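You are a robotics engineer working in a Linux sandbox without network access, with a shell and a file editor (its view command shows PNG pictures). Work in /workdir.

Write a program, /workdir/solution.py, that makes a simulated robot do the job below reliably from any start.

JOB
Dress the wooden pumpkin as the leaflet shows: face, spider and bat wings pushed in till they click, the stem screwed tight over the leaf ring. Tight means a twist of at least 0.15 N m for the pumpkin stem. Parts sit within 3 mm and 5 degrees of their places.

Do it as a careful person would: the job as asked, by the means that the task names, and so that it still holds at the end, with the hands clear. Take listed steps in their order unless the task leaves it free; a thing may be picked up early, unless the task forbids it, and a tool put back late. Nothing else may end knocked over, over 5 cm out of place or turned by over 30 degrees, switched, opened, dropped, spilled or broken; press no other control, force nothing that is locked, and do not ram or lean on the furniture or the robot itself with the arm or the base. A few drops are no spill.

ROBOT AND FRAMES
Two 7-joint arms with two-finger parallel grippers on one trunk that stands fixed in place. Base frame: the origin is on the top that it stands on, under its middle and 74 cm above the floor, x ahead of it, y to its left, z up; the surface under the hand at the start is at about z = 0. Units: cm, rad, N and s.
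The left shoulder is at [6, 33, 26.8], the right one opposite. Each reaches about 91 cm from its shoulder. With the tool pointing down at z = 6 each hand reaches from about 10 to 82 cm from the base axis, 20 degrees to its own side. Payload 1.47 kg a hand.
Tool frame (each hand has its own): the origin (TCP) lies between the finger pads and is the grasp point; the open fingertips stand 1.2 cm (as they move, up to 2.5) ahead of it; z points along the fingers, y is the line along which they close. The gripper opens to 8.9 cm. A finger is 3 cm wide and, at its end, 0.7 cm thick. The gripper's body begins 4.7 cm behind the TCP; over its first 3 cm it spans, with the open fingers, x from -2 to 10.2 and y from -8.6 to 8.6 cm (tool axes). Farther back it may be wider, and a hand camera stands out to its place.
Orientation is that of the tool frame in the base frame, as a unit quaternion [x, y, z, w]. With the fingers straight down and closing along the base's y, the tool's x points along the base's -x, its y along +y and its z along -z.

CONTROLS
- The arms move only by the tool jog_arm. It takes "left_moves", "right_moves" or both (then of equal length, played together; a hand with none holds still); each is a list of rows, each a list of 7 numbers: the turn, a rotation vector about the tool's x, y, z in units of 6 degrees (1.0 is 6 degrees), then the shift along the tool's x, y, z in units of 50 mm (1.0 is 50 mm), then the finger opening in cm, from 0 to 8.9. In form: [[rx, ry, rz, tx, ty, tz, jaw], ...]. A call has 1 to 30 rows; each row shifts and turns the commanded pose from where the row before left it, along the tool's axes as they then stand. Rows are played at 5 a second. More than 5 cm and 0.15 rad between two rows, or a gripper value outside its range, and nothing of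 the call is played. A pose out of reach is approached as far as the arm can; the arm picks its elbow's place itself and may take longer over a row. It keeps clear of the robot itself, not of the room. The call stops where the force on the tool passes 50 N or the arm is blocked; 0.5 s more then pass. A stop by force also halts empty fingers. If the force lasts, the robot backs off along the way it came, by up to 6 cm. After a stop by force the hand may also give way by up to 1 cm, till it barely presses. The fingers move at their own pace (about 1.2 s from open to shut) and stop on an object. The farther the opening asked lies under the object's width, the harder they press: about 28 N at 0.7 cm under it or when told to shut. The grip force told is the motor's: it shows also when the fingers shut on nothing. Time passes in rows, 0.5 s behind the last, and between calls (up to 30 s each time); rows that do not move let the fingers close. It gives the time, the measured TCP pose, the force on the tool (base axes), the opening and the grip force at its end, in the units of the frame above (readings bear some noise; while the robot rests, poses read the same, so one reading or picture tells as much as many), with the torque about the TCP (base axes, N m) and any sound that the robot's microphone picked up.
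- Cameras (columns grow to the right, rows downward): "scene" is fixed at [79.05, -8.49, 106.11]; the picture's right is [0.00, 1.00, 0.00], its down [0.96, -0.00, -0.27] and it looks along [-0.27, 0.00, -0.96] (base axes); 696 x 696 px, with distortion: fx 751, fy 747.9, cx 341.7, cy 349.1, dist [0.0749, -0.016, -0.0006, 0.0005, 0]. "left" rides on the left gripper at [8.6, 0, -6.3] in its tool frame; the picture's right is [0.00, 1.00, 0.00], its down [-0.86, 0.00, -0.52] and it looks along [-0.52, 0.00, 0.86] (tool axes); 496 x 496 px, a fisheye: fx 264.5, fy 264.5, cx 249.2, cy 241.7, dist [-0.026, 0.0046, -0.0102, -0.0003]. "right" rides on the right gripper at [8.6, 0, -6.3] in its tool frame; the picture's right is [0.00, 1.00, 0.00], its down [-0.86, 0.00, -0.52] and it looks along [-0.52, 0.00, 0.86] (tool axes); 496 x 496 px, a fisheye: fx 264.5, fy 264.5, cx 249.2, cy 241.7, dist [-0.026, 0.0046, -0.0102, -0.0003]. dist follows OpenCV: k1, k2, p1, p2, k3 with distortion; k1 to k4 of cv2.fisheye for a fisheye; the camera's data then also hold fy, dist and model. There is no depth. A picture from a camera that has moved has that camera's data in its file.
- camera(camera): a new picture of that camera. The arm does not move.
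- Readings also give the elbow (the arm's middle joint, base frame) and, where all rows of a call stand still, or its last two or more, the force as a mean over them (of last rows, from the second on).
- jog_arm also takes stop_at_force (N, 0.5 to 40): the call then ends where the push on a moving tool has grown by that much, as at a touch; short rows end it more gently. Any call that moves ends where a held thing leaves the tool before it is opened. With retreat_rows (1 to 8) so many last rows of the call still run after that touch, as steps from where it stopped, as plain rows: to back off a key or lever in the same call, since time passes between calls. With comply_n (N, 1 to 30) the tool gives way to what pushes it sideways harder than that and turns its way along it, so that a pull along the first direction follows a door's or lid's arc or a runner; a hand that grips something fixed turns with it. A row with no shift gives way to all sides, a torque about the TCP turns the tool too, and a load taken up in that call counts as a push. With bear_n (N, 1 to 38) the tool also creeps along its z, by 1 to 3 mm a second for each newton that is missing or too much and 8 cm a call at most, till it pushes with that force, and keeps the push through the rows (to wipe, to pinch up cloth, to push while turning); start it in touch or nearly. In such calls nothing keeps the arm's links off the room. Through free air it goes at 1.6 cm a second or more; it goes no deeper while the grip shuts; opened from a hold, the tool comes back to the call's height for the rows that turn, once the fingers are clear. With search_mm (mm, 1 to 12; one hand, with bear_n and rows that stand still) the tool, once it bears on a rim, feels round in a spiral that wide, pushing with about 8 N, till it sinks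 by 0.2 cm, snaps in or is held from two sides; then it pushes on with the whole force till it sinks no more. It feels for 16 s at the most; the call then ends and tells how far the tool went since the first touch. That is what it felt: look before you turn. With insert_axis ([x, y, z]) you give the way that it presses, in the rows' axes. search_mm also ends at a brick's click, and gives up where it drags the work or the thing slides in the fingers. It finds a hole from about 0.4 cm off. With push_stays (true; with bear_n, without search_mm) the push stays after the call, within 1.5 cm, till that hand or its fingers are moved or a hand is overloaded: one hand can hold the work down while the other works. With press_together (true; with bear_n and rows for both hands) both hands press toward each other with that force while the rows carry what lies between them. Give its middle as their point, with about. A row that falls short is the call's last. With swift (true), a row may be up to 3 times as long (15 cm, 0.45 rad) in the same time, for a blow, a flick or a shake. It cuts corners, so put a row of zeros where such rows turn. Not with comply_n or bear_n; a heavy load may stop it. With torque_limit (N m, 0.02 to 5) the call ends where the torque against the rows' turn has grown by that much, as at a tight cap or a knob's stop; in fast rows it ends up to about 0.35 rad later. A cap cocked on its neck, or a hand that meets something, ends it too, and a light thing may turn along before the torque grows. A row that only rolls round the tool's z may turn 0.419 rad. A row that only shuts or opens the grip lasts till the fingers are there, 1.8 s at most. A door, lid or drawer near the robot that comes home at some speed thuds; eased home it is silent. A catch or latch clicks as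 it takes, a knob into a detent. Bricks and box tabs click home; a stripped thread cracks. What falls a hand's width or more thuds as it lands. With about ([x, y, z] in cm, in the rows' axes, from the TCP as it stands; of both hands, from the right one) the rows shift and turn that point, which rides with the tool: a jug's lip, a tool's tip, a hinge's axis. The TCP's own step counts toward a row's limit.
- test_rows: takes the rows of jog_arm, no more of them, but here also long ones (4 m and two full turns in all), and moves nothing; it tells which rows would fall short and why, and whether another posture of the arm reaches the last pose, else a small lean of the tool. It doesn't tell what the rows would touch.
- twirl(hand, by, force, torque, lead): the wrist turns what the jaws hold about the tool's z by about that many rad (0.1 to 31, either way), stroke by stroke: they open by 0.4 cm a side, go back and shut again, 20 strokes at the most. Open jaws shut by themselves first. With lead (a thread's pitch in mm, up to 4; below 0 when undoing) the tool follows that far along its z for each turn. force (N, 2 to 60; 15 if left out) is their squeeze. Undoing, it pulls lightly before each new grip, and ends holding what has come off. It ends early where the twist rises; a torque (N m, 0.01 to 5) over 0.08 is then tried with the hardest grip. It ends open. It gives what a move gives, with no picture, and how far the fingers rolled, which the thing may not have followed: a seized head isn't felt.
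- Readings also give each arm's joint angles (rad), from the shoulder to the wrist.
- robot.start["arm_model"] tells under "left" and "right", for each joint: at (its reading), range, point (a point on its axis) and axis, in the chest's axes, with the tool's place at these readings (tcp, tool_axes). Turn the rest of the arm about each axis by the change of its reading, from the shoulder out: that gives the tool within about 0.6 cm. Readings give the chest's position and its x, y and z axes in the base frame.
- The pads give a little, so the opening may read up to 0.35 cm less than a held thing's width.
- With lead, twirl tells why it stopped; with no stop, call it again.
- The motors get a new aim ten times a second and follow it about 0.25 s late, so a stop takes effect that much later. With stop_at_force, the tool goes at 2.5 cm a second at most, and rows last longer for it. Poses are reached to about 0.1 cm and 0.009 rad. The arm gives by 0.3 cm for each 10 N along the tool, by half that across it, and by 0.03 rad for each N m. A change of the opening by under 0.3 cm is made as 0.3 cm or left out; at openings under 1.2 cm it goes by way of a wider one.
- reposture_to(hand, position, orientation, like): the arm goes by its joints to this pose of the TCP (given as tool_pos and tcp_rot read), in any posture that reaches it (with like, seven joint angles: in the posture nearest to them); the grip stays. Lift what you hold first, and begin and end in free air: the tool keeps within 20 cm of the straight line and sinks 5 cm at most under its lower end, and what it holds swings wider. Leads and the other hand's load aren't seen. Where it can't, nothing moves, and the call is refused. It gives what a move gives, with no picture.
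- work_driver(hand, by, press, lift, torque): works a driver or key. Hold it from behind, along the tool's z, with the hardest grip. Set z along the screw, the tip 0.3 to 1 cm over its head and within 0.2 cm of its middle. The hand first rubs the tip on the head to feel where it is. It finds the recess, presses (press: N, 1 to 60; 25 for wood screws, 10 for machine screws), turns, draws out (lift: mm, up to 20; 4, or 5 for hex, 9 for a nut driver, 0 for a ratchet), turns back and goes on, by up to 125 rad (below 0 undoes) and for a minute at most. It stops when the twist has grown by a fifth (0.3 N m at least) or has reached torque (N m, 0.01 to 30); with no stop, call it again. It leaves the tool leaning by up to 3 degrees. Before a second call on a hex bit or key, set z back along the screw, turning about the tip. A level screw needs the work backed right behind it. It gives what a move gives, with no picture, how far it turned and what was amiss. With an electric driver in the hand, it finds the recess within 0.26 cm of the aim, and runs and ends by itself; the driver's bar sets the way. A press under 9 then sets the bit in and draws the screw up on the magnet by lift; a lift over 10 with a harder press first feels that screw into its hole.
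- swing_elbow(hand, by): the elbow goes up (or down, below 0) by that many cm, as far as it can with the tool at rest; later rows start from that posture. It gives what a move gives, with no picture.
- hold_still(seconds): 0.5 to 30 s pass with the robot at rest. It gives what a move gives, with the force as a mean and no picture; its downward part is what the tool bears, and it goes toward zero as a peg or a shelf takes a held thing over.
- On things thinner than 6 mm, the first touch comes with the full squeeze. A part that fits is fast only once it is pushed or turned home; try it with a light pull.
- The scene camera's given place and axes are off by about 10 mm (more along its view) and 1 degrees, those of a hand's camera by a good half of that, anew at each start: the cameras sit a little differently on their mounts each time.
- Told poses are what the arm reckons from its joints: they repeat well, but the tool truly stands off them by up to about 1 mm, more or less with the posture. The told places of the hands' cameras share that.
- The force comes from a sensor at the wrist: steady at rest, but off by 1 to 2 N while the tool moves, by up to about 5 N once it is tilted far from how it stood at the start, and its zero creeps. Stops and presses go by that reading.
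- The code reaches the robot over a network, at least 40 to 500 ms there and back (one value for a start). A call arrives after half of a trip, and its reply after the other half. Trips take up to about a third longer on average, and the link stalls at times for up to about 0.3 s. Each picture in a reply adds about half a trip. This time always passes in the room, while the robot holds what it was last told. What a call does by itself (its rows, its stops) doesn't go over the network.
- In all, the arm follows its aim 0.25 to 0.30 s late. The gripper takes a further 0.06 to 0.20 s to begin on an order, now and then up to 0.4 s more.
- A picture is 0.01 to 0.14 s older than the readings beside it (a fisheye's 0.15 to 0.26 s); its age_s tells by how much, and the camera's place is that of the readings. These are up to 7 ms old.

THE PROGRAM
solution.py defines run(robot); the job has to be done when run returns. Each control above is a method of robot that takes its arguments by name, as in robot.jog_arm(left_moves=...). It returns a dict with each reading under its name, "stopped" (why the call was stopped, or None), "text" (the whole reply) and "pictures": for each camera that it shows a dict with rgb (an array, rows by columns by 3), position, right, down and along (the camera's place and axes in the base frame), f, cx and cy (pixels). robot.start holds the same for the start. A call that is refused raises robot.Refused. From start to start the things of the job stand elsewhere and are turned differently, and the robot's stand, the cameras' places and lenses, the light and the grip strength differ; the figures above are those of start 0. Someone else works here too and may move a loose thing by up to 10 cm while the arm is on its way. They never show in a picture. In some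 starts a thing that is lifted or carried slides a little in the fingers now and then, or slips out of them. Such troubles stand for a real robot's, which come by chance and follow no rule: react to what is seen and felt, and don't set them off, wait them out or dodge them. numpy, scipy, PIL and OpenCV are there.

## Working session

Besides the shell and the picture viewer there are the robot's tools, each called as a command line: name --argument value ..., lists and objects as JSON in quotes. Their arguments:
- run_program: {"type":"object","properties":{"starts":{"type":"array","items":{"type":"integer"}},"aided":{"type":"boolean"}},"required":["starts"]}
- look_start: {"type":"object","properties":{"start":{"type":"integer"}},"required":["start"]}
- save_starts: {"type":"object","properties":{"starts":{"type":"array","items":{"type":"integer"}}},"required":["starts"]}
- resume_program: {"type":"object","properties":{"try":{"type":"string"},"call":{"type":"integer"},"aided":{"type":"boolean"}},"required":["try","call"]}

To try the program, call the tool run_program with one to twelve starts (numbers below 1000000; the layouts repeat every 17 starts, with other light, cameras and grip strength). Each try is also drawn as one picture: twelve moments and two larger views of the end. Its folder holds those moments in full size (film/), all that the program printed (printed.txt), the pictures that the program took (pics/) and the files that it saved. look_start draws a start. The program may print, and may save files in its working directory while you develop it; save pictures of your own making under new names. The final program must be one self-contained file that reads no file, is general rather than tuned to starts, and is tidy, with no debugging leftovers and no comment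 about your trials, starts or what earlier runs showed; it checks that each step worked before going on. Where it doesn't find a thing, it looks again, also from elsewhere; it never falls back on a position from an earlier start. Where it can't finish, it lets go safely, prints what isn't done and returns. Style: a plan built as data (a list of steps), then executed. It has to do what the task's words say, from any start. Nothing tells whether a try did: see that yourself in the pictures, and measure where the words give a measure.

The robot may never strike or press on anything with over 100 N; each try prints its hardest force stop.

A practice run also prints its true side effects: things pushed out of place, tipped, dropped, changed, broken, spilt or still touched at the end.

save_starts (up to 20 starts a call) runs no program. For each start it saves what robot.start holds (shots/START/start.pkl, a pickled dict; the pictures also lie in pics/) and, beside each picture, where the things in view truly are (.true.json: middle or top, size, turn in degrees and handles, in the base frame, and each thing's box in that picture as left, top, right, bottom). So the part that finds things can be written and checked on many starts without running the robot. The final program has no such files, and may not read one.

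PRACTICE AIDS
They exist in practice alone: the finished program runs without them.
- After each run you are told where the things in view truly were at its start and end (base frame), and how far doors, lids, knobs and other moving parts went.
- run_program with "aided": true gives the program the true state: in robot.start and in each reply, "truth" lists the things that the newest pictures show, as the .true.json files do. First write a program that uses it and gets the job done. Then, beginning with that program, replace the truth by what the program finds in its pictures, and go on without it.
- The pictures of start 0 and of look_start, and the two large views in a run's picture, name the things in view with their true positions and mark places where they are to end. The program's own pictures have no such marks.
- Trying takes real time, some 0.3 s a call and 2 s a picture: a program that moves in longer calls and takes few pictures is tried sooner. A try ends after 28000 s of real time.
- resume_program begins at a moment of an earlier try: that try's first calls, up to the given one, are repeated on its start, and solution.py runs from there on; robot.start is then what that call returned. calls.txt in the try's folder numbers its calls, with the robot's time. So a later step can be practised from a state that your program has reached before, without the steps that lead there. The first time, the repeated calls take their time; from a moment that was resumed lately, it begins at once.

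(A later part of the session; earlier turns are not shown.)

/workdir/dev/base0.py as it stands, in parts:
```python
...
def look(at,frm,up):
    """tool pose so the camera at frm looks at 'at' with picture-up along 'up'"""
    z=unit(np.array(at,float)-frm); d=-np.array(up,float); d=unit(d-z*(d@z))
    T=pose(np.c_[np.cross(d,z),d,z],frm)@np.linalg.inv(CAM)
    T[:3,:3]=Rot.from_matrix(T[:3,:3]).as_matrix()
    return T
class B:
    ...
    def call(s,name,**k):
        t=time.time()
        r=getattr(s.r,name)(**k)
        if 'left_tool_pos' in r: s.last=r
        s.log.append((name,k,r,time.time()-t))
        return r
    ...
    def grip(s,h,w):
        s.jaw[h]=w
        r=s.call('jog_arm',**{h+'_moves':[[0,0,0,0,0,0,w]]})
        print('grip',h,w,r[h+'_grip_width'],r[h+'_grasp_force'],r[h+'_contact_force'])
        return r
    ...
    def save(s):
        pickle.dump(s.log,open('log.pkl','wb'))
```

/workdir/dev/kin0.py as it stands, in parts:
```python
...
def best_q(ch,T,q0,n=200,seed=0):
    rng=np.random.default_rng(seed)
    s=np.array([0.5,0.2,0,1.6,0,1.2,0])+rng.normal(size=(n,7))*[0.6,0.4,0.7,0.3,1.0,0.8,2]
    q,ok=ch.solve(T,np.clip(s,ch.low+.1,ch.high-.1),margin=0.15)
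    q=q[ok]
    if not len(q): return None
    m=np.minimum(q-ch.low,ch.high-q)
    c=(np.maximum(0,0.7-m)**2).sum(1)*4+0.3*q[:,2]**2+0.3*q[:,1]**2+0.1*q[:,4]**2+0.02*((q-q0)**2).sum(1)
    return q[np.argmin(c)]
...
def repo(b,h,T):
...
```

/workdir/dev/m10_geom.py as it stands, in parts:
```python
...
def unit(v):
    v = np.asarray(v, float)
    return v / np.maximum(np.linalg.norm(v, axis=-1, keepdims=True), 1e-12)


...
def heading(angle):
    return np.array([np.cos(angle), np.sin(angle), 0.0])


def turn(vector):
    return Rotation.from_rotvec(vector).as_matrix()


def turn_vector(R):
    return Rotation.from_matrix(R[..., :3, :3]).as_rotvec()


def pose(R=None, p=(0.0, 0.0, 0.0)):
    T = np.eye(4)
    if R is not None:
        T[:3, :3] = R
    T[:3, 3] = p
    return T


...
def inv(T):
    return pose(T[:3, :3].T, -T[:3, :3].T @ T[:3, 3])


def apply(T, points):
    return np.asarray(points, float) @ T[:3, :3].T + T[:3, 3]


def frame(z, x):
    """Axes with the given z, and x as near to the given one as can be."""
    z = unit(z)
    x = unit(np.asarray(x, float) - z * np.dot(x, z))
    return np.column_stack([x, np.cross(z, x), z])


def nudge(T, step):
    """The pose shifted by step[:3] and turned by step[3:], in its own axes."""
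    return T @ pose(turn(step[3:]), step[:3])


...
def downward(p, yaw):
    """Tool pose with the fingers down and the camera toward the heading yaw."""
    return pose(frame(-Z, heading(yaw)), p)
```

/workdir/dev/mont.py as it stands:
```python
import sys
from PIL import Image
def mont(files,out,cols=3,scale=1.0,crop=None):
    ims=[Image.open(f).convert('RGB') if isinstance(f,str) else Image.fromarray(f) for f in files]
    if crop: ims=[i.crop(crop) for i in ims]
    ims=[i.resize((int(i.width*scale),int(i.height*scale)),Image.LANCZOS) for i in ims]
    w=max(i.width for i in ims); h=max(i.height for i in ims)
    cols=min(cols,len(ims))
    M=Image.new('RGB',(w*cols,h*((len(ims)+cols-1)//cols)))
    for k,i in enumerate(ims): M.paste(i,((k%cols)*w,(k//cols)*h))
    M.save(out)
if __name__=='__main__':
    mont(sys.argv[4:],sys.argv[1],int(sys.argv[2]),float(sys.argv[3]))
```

View /workdir/v/a.png

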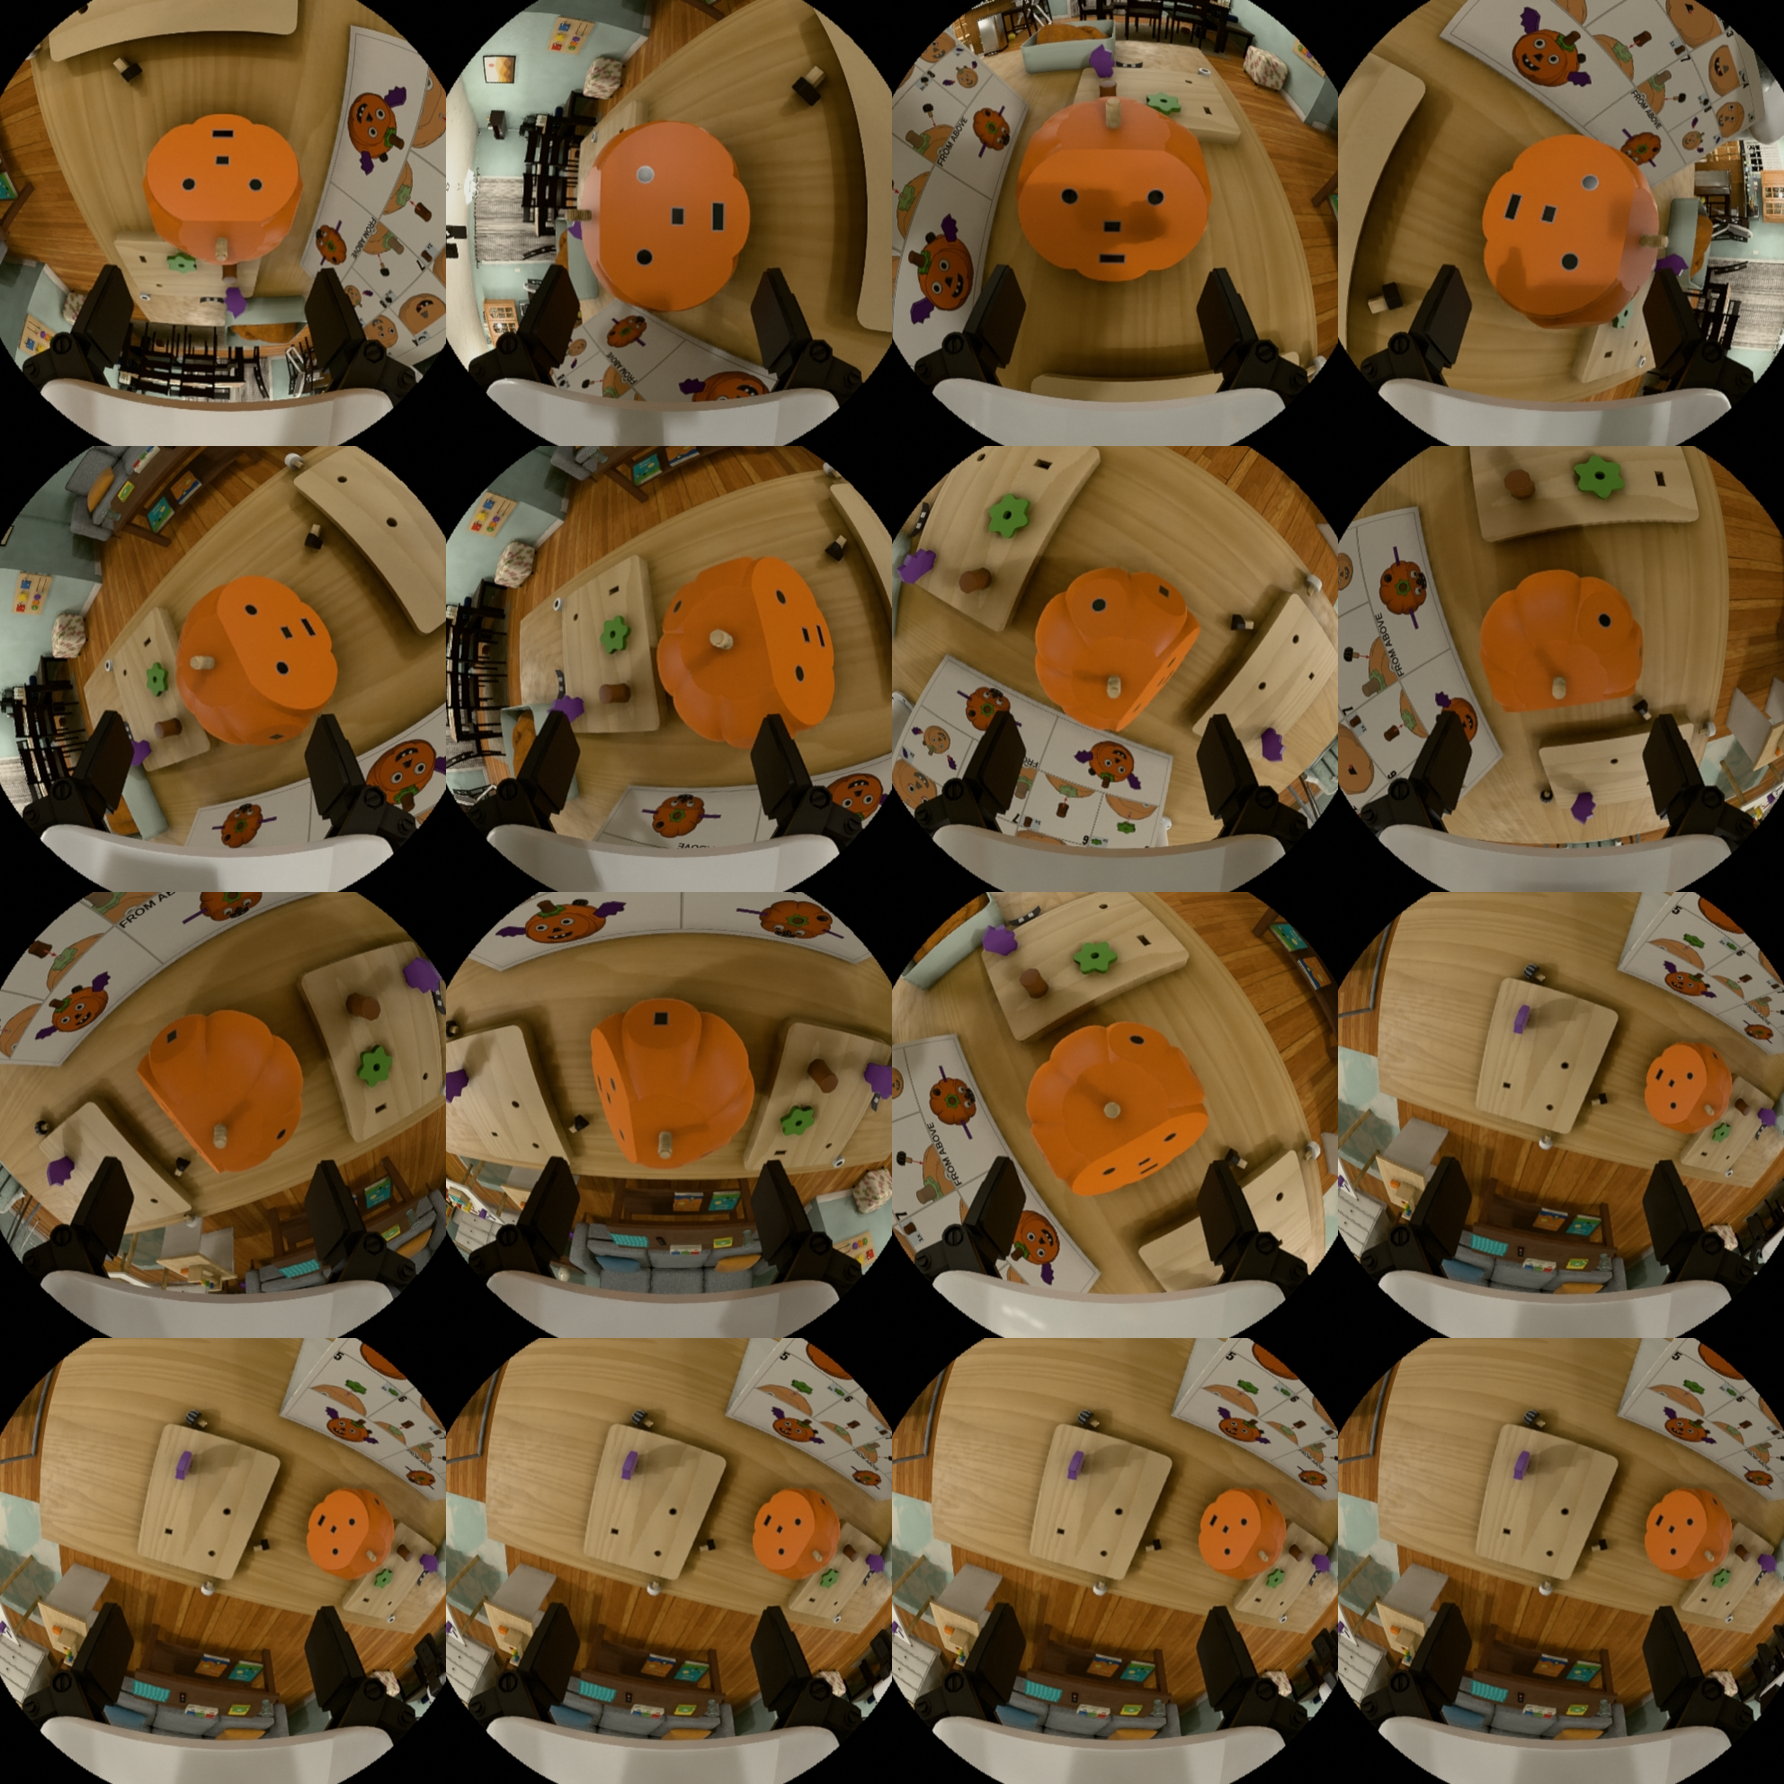

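```bash
cd /workdir/dev && cat > m00_head.py <<'EOF'
"""Dress the wooden peg pumpkin as its leaflet shows."""

import itertools

import cv2
import numpy as np
from scipy import ndimage
from scipy.optimize import least_squares
from scipy.spatial import ConvexHull, cKDTree
from scipy.spatial.transform import Rotation

EOF
cat > view0.py <<'EOF'
class View:
    """One picture, with the lens and the place of the camera that took it."""

    def __init__(self, picture, place=None):
        self.rgb = np.asarray(picture["rgb"])
        self.focal = np.array([picture["f"], picture.get("fy", picture["f"])])
        self.centre = np.array([picture["cx"], picture["cy"]])
        self.dist = np.r_[np.asarray(picture.get("dist", []), float), np.zeros(5)][:5]
        self.fisheye = picture.get("model") == "fisheye"
        self.told = pose(frame(picture["along"], picture["right"]), picture["position"])
        self.place = self.told if place is None else place

    def bend(self, theta):
        t2 = theta * theta
        k = self.dist
        return theta * (1 + t2 * (k[0] + t2 * (k[1] + t2 * (k[2] + t2 * k[3]))))

    def pixels_of_local(self, p):
        if self.fisheye:
            r = np.maximum(np.hypot(p[..., 0], p[..., 1]), 1e-9)
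            theta = np.arctan2(r, p[..., 2])
            edge = np.minimum(theta, 1.35)
            flat = p[..., :2] * ((self.bend(edge) + theta - edge) / r)[..., None]
        else:
            x, y = np.moveaxis(np.clip(p[..., :2] / np.maximum(p[..., 2:], 1e-6), -1.2, 1.2), -1, 0)
            k1, k2, p1, p2, k3 = self.dist
            r2 = x * x + y * y
            gain = 1 + r2 * (k1 + r2 * (k2 + r2 * k3))
            flat = np.stack([x * gain + 2 * p1 * x * y + p2 * (r2 + 2 * x * x),
                             y * gain + p1 * (r2 + 2 * y * y) + 2 * p2 * x * y], -1)
        return flat * self.focal + self.centre

    def pixels(self, points):
        return self.pixels_of_local(apply(inv(self.place), points))

    def local_rays(self, pixels):
        pixels = np.asarray(pixels, float)
        flat = (pixels - self.centre) / self.focal
        if self.fisheye:
            r = np.maximum(np.linalg.norm(flat, axis=-1, keepdims=True), 1e-9)
            table = np.linspace(0, 1.35, 600)
            theta = np.interp(r, self.bend(table), table)
            return np.concatenate([flat / r * np.sin(theta), np.cos(theta)], -1)
        ray = np.concatenate([flat, np.ones_like(flat[..., :1])], -1)
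        for _ in range(6):
            ray[..., :2] += (pixels - self.pixels_of_local(ray)) / self.focal
        return unit(ray)

    def rays(self, pixels):
        return self.local_rays(pixels) @ self.place[:3, :3].T

    def on_level(self, pixels, height):
        rays, eye = self.rays(pixels), self.place[:3, 3]
        return eye + rays * (height - eye[2]) / np.minimum(rays[..., 2:], -1e-3)
EOF
cat > t0.py <<'EOF'
import pickle,glob
for f in ('m00_head.py','m10_geom.py','view0.py','kin0.py'): exec(open('/workdir/dev/'+f).read())
from mont import mont
np.set_printoptions(precision=3,suppress=True,linewidth=170)
def load(run):
    out=[];last=None
    for n,k,r,t in pickle.load(open(glob.glob(f'/workdir/runs/{run}*/log.pkl')[0],'rb')):
        if n=='camera':
            c=k['camera']; v=View(r['pictures'][c]); v.cam=c; v.truth=r.get('truth'); v.last=last
            if c!='scene': v.tool=pose(Rotation.from_quat(last[c+'_tcp_rot']).as_matrix(),last[c+'_tool_pos'])
            out.append(v)
        elif 'clock' in r: last=r
    return out
EOF
cat > a1.py <<'EOF'
from t0 import *
V=load('004')[:12]
for v in V:
    M=inv(v.tool)@v.told; print(M[:3,3],M[:3,2],M[:3,0])
def blobs(v):
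    f=cv2.GaussianBlur(v.rgb.astype(np.float32),(0,0),0.7)
    o=(f[...,0]-f[...,1])
    m=(o>0.33*f[...,0])&(f[...,0]>70)
    lab,n=ndimage.label(m); c=v.pixels([45.7,0.1,7]).astype(int)
    win=lab[c[1]-20:c[1]+20,c[0]-20:c[0]+20]; m=lab==np.bincount(win[win>0]).argmax()
    h=ndimage.binary_fill_holes(m)&~m
    lab,n=ndimage.label(h); out=[]
    for i in range(1,n+1):
        a=lab==i
        if a.sum()<6: continue
        d=ndimage.binary_dilation(a,iterations=3); ring=ndimage.binary_dilation(d)&~d
        bg=np.median(o[ring]); fg=np.percentile(o[a],20)
        w=np.clip((bg-o)/(bg-fg),0,1)*d; w[w<0.1]=0
        out.append(ndimage.center_of_mass(w)[::-1])
    return np.array(out)
B=[blobs(v) for v in V]
P=np.array([[-2.9,-5.2,9.4],[2.9,-5.2,9.4],[0,-6.3,7.6],[0,-7.6,5.3],[6.9,0,9.3],[-6.9,0,9.3],[4.2,4.2,11.3]])
B0=[]
# face first from views 0..3
def res(x,pairs):
    Pw=x[6:].reshape(-1,3)+[45.7,0.1,0]; r=[]
    for i,j,u in pairs:
        V[i].place=nudge(V[i].told,x[:6]); r+=list(V[i].pixels(Pw[j])-u)
    return np.r_[r,x[:3]*0.3,x[3:6]*10,0.01*(x[6:]-P.ravel())]
x=np.r_[np.zeros(6),P.ravel()]
for thr in (22,14,8,4):
    pairs=[]
    for i,v in enumerate(V):
        v.place=nudge(v.told,x[:6]); u=v.pixels(x[6:].reshape(-1,3)+[45.7,.1,0])
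        for b in B[i]:
            d=np.linalg.norm(u-b,axis=1)
            if d.min()<thr and i not in(4,5): pairs.append((i,d.argmin(),b))
    s=least_squares(res,x,args=(pairs,),loss='soft_l1'); x=s.x
    print(len(pairs),np.sqrt(np.mean(s.fun[:2*len(pairs)]**2)))
print(x[:3],np.degrees(x[3:6])); print(x[6:].reshape(-1,3))
for k,(i,j,u) in enumerate(pairs): print((i,int(j)),s.fun[2*k:2*k+2].round(1),end='; ')
EOF
python3 a1.py
```

```text
[ 8.684  0.102 -6.247] [-0.518 -0.001  0.856] [0.002 1.    0.002]
[ 8.615  0.094 -6.309] [-0.517 -0.002  0.856] [-0.     1.     0.002]
[ 8.51  -0.057 -6.318] [-0.518  0.001  0.855] [ 0.001  1.    -0.   ]
[ 8.678 -0.092 -6.279] [-0.517 -0.001  0.856] [0.001 1.    0.001]
[ 8.637  0.165 -6.298] [-0.516 -0.001  0.857] [-0.001  1.     0.   ]
[ 8.517  0.03  -6.35 ] [-0.517 -0.002  0.856] [0.001 1.    0.003]
[ 8.54   0.022 -6.138] [-0.52   0.001  0.854] [-0.002  1.    -0.002]
[ 8.559 -0.095 -6.275] [-0.516  0.002  0.857] [-0.     1.    -0.003]
[ 8.596 -0.073 -6.235] [-0.517  0.001  0.856] [-0.001  1.    -0.001]
[ 8.646 -0.022 -6.293] [-0.517 -0.     0.856] [-0.003  1.    -0.002]
[ 8.537 -0.038 -6.242] [-0.515 -0.001  0.857] [-0.002  1.    -0.   ]
[ 8.708 -0.066 -6.237] [-0.519  0.001  0.855] [ 0.     1.    -0.001]
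31 0.9730781364653779
34 1.8399640743700814
33 1.365511293860302
31 0.5730874306575793
[ 0.478 -0.073 -0.069] [-0.684 -0.707 -1.179]
[[-2.992 -4.487  9.43 ]
 [ 2.892 -4.423  9.454]
 [-0.029 -5.657  7.422]
 [-0.003 -7.222  4.917]
 [ 7.815 -0.765  6.415]
 [-8.134 -0.204  9.518]
 [ 4.277  3.831 10.472]]
(0, 3) [ 0.2 -0.1]; (0, 2) [0.1 0.2]; (0, 1) [-0.1  0.2]; (0, 0) [0.  0.3]; (1, 1) [-0.1  0.1]; (1, 3) [ 0.1 -0. ]; (1, 2) [0.  0.1]; (1, 0) [-0.1 -0.2]; (2, 0) [0.2 0.4]; (2, 1) [0.3 0.1]; (2, 2) [0.5 0.1]; (2, 3) [ 1.1 -0.1]; (3, 5) [0.  1.6]; (3, 0) [ 0.  -0.4]; (3, 3) [ 0.2 -0.4]; (3, 2) [-0.  -0.2]; (3, 1) [-0.2 -0.3]; (3, 4) [-0.1 -0.4]; (6, 4) [-1.1 -0.6]; (6, 6) [-0.6  0. ]; (7, 6) [0.2 0.1]; (8, 5) [-0.9 -0.3]; (8, 6) [-0.  -0.1]; (9, 4) [-3.3  0.8]; (10, 6) [0.3 0.2]; (10, 1) [-0.2 -0. ]; (10, 0) [-0.1 -0.1]; (11, 3) [ 0.2 -0.3]; (11, 0) [ 0.2 -0.1]; (11, 2) [ 0.3 -0.1]; (11, 1) [0.1 0.1]; 
```

```bash
cd /workdir/dev && sed -i 's/+0.3\*q\[:,2\]\*\*2/+1.0*q[:,2]**2/' kin0.py && cat > e4.py <<'EOF'
def run(robot):
    b=B(robot)
    try:
        def view(h,at,az,el,d,roll=0):
            at=np.array(at,float)
            az,el=np.radians(az),np.radians(el)
            v=heading(az)*np.cos(el)+Z*np.sin(el)
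            up=turn(v*np.radians(roll))@(heading(az)*np.sin(el)-Z*np.cos(el))
            T=look(at,at+v*d,up)
            if repo(b,h,T) is not None: pic(h)
        def pic(h):
            b.call('hold_still',seconds=0.7); b.pic(h)
        repo(b,'left',downward([48,12,30],np.radians(135)))
        view('right',[48,12,36],-90,10,24,0)
        for a in (90,0,-90):
            repo(b,'left',downward([48,12,30],np.radians(a))); pic('right')
            if a!=0:
                b.grip('left',0); pic('right'); b.grip('left',3); pic('right'); b.grip('left',8.9)
        repo(b,'left',downward([45,25,25],np.radians(-90)))
        repo(b,'right',downward([45,-25,25],np.radians(90)))
        for az in (150,60,-30):
            view('right',[37.2,-32.3,1.3],az,65,19)
        for az in (-60,0,90,180):
            view('right',[44.6,-31.5,6],az,45,17)
        repo(b,'right',downward([55,-22,18],np.radians(180)))
        for az in (180,90,-80):
            view('right',[57.2,-16.7,1],az,60,17)
        for az in (-80,90,180):
            view('right',[68.5,-20.6,1.4],az,55,14)
        for az in (-120,-30,60,150):
            view('left',[48.3,37.3,1],az,65,19)
        repo(b,'left',downward([50,20,18],np.radians(150)))
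        for az in (150,60,-30):
            view('left',[50,18.5,3],az,55,16)
    finally:
        b.save()
EOF
cat base0.py head0.py m10_geom.py kin0.py e4.py > ../solution.py
```

```text
(no output)
```

run_program --starts '[8]' --aided true

```text
start 8: the program ran to its end; ended at 148 s after 91 calls; force stops 0; side effects: none; picture: runs/005_start8/film.png
truly, at the start (base frame, cm): wooden pumpkin middle [45.7, 0.1, 7.1], turned 0.0 degrees; pumpkin leaf ring middle [53.0, 18.5, 2.7], turned 90.0 degrees; pumpkin nose middle [56.2, -13.7, 0.9], turned -148.0 degrees; pumpkin mouth middle [48.3, 36.3, 1.0], turned -2.0 degrees; pumpkin eye middle [68.5, -20.6, 1.4], turned -92.0 degrees; pumpkin eye middle [64.3, 34.0, 1.5], turned 4.0 degrees; pumpkin stem middle [44.5, 18.5, 4.0], turned 90.0 degrees; toy spider middle [37.2, -32.3, 1.3], turned -109.0 degrees; bat wing middle [44.6, -31.5, 4.9], turned 90.0 degrees; bat wing middle [43.1, 28.5, 4.9], turned 90.0 degrees; pumpkin leaflet middle [21.8, 0.5, 13.3], turned 93.0 degrees; left pumpkin parts board middle [52.0, -27.0, 1.1], turned 90.0 degrees; right pumpkin parts board middle [52.0, 23.0, 1.1], turned 90.0 degrees
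truly, at the end (base frame, cm): wooden pumpkin middle [45.7, 0.1, 7.1], turned 0.0 degrees; pumpkin leaf ring middle [53.0, 18.5, 2.7], turned 90.0 degrees; pumpkin nose middle [56.2, -13.7, 0.9], turned -148.0 degrees; pumpkin mouth middle [48.3, 36.3, 1.0], turned -2.0 degrees; pumpkin eye middle [68.5, -20.6, 1.4], turned -92.0 degrees; pumpkin eye middle [64.3, 34.0, 1.5], turned 4.0 degrees; pumpkin stem middle [44.5, 18.5, 4.0], turned 90.0 degrees; toy spider middle [37.2, -32.3, 1.3], turned -109.0 degrees; bat wing middle [44.6, -31.5, 4.9], turned 90.0 degrees; bat wing middle [43.1, 28.5, 4.9], turned 90.0 degrees; right pumpkin parts board middle [52.0, 23.0, 1.1], turned 90.0 degrees; left pumpkin parts board middle [52.0, -27.0, 1.1], turned 90.0 degrees; pumpkin leaflet middle [21.8, 0.5, 13.3], turned 93.0 degrees; small laundry bin middle [34.5, 48.5, 3.8], turned 90.0 degrees; orange t-shirt middle [33.3, 49.2, 3.3], its own corners (two of the hem, then the upper outer ends) [[38.8, 52.3, 0.6], [37.7, 45.7, 0.6], [35.2, 40.8, 0.8], [30.5, 51.6, 0.5]], the middle of its top edge [33.3, 43.0, 3.1], 21% lying open
.2, -0.4, 0.1]
grip left 3 3.0 0.1 [0.0, -0.4, 0.0]
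grip left 8.9 8.84 0.0 [0.3, -0.3, 0.0]
repo left dt 2.3 maxdq 0.37 [ 0.21 -0.25 -0.01  2.24 -0.    1.15 -1.37] dev 0.01 [0.116 0.004] None
repo right dt 4.4 maxdq 3.05 [ 0.22 -0.25 -0.02  2.24 -0.    1.15 -1.36] dev 0.03 [0.024 0.006] None
repo right dt 2.5 maxdq 1.23 [ 0.27 -0.3  -0.29  2.68 -0.04  0.84 -2.59] dev 0.03 [0.049 0.004] None
repo right dt 3.1 maxdq 1.39 [-0.03 -0.39  0.01  2.8   0.16  0.68 -1.19] dev 0.02 [0.039 0.003] None
repo right dt 3.5 maxdq 1.82 [ 0.04 -0.41  0.01  2.83 -0.09  0.63  0.64] dev 0.01 [0.033 0.004] None
repo right dt 2.0 maxdq 0.52 [-0.11 -0.02  0.    2.31  0.23  1.    0.8 ] dev 0.09 [0.051 0.007] None
repo right dt 2.3 maxdq 0.77 [ 0.03  0.09 -0.    2.17  0.01  1.12  0.03] dev 0.01 [0.073 0.007] None
repo right dt 2.7 maxdq 1.19 [ 0.19 -0.11  0.01  2.43 -0.3   0.89 -1.16] dev 0.07 [0.031 0.005] None
repo right dt 3.1 maxdq 1.48 [ 0.76 -0.49 -0.77  2.73 -0.61  0.61 -2.65] dev 0.01 [0.039 0.006] None
repo right dt 2.8 maxdq 1.02 [-0.03  0.16  0.26  1.99 -0.05  0.99 -2.88] dev 0.00 [0.028 0.004] None
repo right dt 1.3 maxdq 0.28 [-0.12  0.44  0.46  1.91 -0.25  0.86 -2.67] dev 0.01 [0.058 0.006] None
repo right dt 3.0 maxdq 1.38 [ 0.3   0.39  0.    1.95  0.03  0.8  -1.29] dev 0.02 [0.03  0.005] None
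repo right dt 4.8 maxdq 3.00 [ 0.33  0.39 -0.01  1.94 -0.02  0.82  1.73] dev 0.05 [0.022 0.006] None
repo right dt 2.1 maxdq 0.49 [0.18 0.74 0.01 1.44 0.07 0.96 1.55] dev 0.01 [0.056 0.003] None
repo right dt 4.6 maxdq 2.86 [ 0.19  0.74  0.02  1.43 -0.09  0.98 -1.32] dev 0.04 [0.043 0.003] None
repo right dt 2.9 maxdq 1.39 [-0.18  0.79  0.51  1.47 -0.46  0.93 -2.69] dev 0.01 [0.073 0.   ] None
repo left dt 2.5 maxdq 0.94 [-0.14  0.07  0.    2.31  0.12  0.83 -2.31] dev 0.00 [0.09  0.001] None
repo left dt 3.3 maxdq 1.57 [-0.12 -0.01  0.    2.45  0.11  0.62 -0.73] dev 0.03 [0.128 0.004] None
repo left dt 4.3 maxdq 1.82 [-0.07  0.   -0.    2.43 -0.15  0.65  1.09] dev 0.01 [0.074 0.002] None
repo left dt 3.1 maxdq 1.51 [-0.    0.08 -0.08  2.29 -0.07  0.86  2.59] dev 0.03 [0.043 0.004] None
repo left dt 2.6 maxdq 0.32 [ 0.28  0.02  0.01  2.16 -0.    0.96  2.9 ] dev 0.12 [0.204 0.002] None
repo left dt 1.4 maxdq 0.44 [ 0.59  0.12 -0.28  2.31  0.08  0.65  2.87] dev 0.03 [0.181 0.002] None
repo left dt 4.1 maxdq 1.60 [ 0.29  0.17 -0.    2.22  0.09  0.77  1.27] dev 0.02 [0.084 0.008] None
repo left dt 3.1 maxdq 1.46 [ 0.32  0.2   0.    2.16 -0.02  0.84 -0.19] dev 0.03 [0.014 0.001] None
```

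```bash
cd /workdir/dev; python3 -c "
from t0 import *
V=load('005'); print(len(V))
for v in V[:12]:
    M=inv(v.tool)@v.told; print(M[:3,3],M[:3,2],M[:3,0])
mont([v.rgb for v in V[:8]],'../v/a.png',4,1.4,(90,0,410,400))
mont([v.rgb for v in V[8:]],'../v/b.png',6,1.8,(170,162,330,322))
"
```

```text
28
[ 8.714  0.043 -6.316] [-0.518  0.001  0.856] [0.002 1.    0.   ]
[ 8.714  0.033 -6.316] [-0.518  0.001  0.856] [0.002 1.    0.   ]
[ 8.714  0.043 -6.316] [-0.518  0.001  0.856] [0.002 1.    0.   ]
[ 8.714  0.043 -6.316] [-0.518  0.001  0.856] [0.002 1.    0.   ]
[ 8.714  0.043 -6.316] [-0.517  0.001  0.856] [0.002 1.    0.   ]
[ 8.714  0.043 -6.316] [-0.518  0.001  0.856] [0.002 1.    0.   ]
[ 8.714  0.043 -6.316] [-0.518  0.001  0.856] [0.002 1.    0.   ]
[ 8.714  0.043 -6.316] [-0.517  0.001  0.856] [0.002 1.    0.   ]
[ 8.613 -0.084 -6.242] [-0.517  0.001  0.856] [ 0.     1.    -0.001]
[ 8.509 -0.06  -6.281] [-0.516  0.002  0.857] [ 0.001  1.    -0.002]
[ 8.581  0.074 -6.274] [-0.516 -0.002  0.857] [-0.     1.     0.003]
[ 8.663  0.104 -6.224] [-0.518 -0.001  0.855] [0.001 1.    0.001]
```

View /workdir/v/a.png

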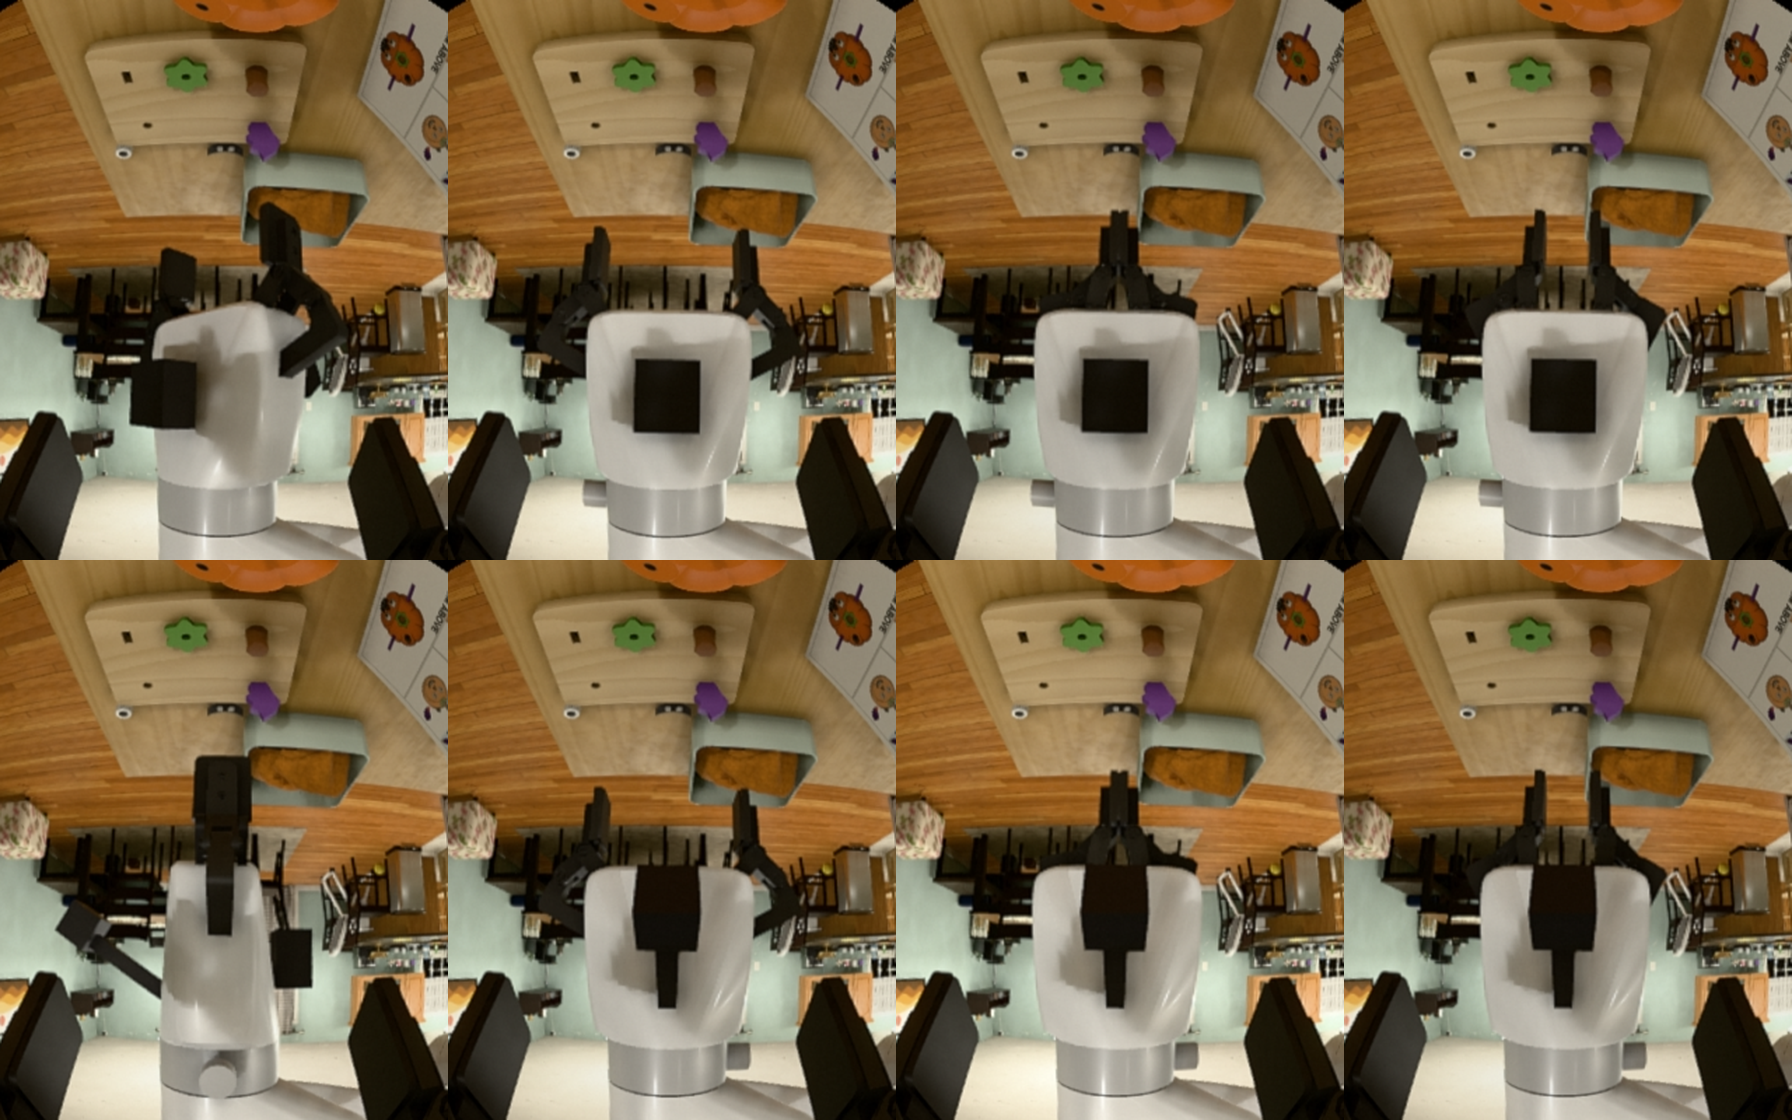

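View /workdir/v/b.png

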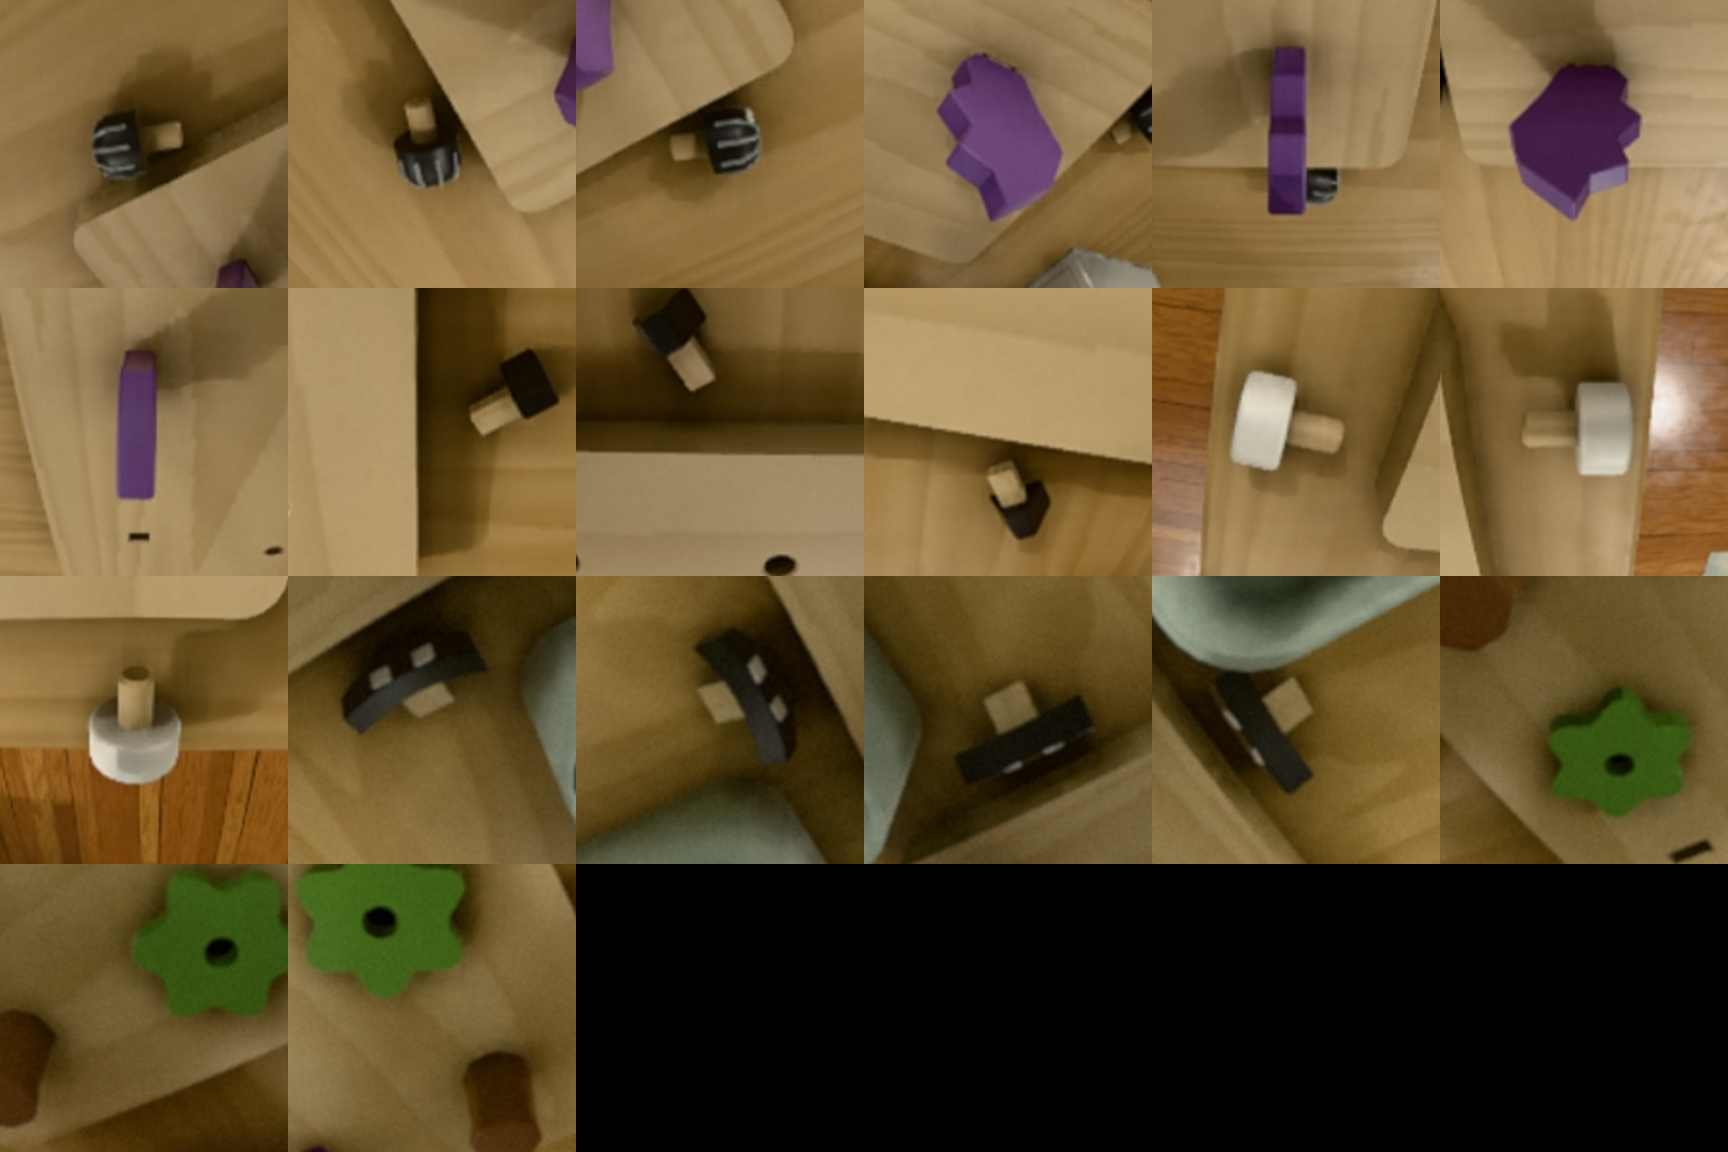

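```bash
cd /workdir/dev && cat > a2.py <<'EOF'
from t0 import *
for run in ('004','005','002','003'):
  V=load(run)
  for v in V[:12] if run=='004' else V[7:] if run=='005' else V:
    if v.cam=='scene': continue
    M=pose(frame([-0.5172,0,0.8559],Y),[8.6,0,-6.3])
    T=v.told@inv(M)
    print(run,v.cam,v.tool[:3,3].round(0),'base off',T[:3,3]-v.tool[:3,3],np.degrees(turn_vector(T[:3,:3]@v.tool[:3,:3].T)))
EOF
python3 a2.py
```

```text
004 right [46. -7. 22.] base off [-0.107 -0.067 -0.066] [ 0.033 -0.169  0.1  ]
004 right [ 42. -11.  12.] base off [ 0.009 -0.058 -0.057] [ 0.103 -0.043  0.025]
004 right [ 46. -12.  12.] base off [-0.047 -0.068 -0.072] [-0.049 -0.053  0.016]
004 right [51. -8. 13.] base off [-0.041 -0.103 -0.049] [-0.011 -0.062  0.028]
004 right [39. -4. 20.] base off [-0.025 -0.139 -0.083] [ 0.008 -0.058 -0.093]
004 right [40.  2. 19.] base off [-0.091  0.002 -0.019] [ 0.069 -0.111  0.096]
004 right [47.  1. 22.] base off [-0.044 -0.049 -0.144] [-0.192  0.091 -0.125]
004 right [46.  2. 22.] base off [-0.085 -0.011 -0.043] [ 0.071 -0.156 -0.029]
004 right [43.  1. 22.] base off [-0.033 -0.064 -0.065] [ 0.071 -0.047 -0.058]
004 right [42.  0. 20.] base off [-0.048 -0.037 -0.02 ] [ 0.127  0.039 -0.157]
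004 right [44. -4. 19.] base off [-0.053  0.029 -0.091] [ 0.151 -0.01  -0.121]
004 right [ 45. -25.  35.] base off [-0.071 -0.079 -0.041] [ 0.125 -0.109  0.025]
005 right [48. -1. 43.] base off [-0.059 -0.088 -0.072] [ 0.02  -0.11   0.065]
005 right [ 37. -32.  11.] base off [-0.053 -0.057 -0.054] [ 0.023 -0.034  0.021]
005 right [ 37. -32.  11.] base off [-0.072 -0.049 -0.039] [ 0.015 -0.141  0.054]
005 right [ 37. -32.  11.] base off [-0.034 -0.045 -0.038] [ 0.095 -0.139  0.007]
005 right [ 46. -33.  14.] base off [-0.07  -0.085 -0.075] [ 0.104 -0.026  0.025]
005 right [ 47. -31.  14.] base off [-0.058 -0.1   -0.078] [ 0.073 -0.046  0.027]
005 right [ 45. -29.  14.] base off [-0.035 -0.027 -0.092] [ 0.057 -0.149  0.048]
005 right [ 42. -32.  14.] base off [-0.078 -0.059 -0.075] [ 0.077 -0.034  0.034]
005 right [ 57. -17.   9.] base off [-0.065 -0.063 -0.028] [ 0.115 -0.021 -0.051]
005 right [ 57. -17.   9.] base off [-0.042 -0.039 -0.072] [ 0.116 -0.153 -0.104]
005 right [ 57. -17.   9.] base off [-0.055 -0.07  -0.041] [ 0.129 -0.122 -0.04 ]
005 right [ 68. -20.   7.] base off [-0.045 -0.098 -0.064] [ 0.017 -0.028 -0.025]
005 right [ 68. -22.   7.] base off [-0.041 -0.054 -0.074] [ 0.087 -0.098  0.034]
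005 right [ 69. -21.   7.] base off [-0.083 -0.045 -0.083] [ 0.099 -0.101  0.067]
005 left [48. 37. 11.] base off [-0.053  0.115  0.014] [ 0.101 -0.036  0.059]
005 left [48. 37. 11.] base off [-0.015  0.115 -0.035] [-0.003 -0.124  0.076]
005 left [48. 37. 11.] base off [-0.025  0.102 -0.009] [-0.007 -0.074  0.044]
005 left [48. 37. 11.] base off [-0.034  0.139  0.011] [ 0.097 -0.089 -0.009]
005 left [50. 19. 10.] base off [-0.034  0.122  0.006] [ 0.047 -0.067 -0.026]
005 left [50. 19. 10.] base off [-0.05   0.133 -0.022] [ 0.021 -0.087 -0.061]
005 left [50. 18. 10.] base off [-0.006  0.105 -0.005] [-0.065 -0.147 -0.01 ]
002 right [55.  1. 27.] base off [0.046 0.063 0.008] [-0.071 -0.112 -0.011]
002 right [55.  7. 23.] base off [ 0.057  0.074 -0.024] [ 0.016 -0.081  0.014]
002 right [54.  4. 23.] base off [ 0.041  0.004 -0.069] [-0.064  0.019  0.081]
002 right [56.  2. 22.] base off [ 0.009  0.015 -0.063] [ 0.002 -0.05   0.072]
002 right [56.  2. 22.] base off [ 0.08 -0.01 -0.04] [ 0.035 -0.035  0.007]
002 right [56.  2. 22.] base off [ 0.056  0.005 -0.046] [-0.091  0.017  0.115]
003 left [57.  7. 22.] base off [-0.076 -0.069 -0.025] [-0.032 -0.084  0.07 ]
003 left [57.  7. 15.] base off [-0.008 -0.092  0.008] [-0.105  0.009  0.115]
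003 left [57.  7. 15.] base off [-0.064 -0.094 -0.001] [-0.03  -0.012  0.065]
003 left [57.  7. 17.] base off [-0.021 -0.07  -0.006] [-0.075 -0.031  0.024]
003 left [56.  7. 17.] base off [-0.047 -0.061 -0.005] [-0.064  0.023 -0.031]
003 left [56.  7. 17.] base off [-0.032 -0.054  0.005] [-0.053 -0.067  0.062]
```

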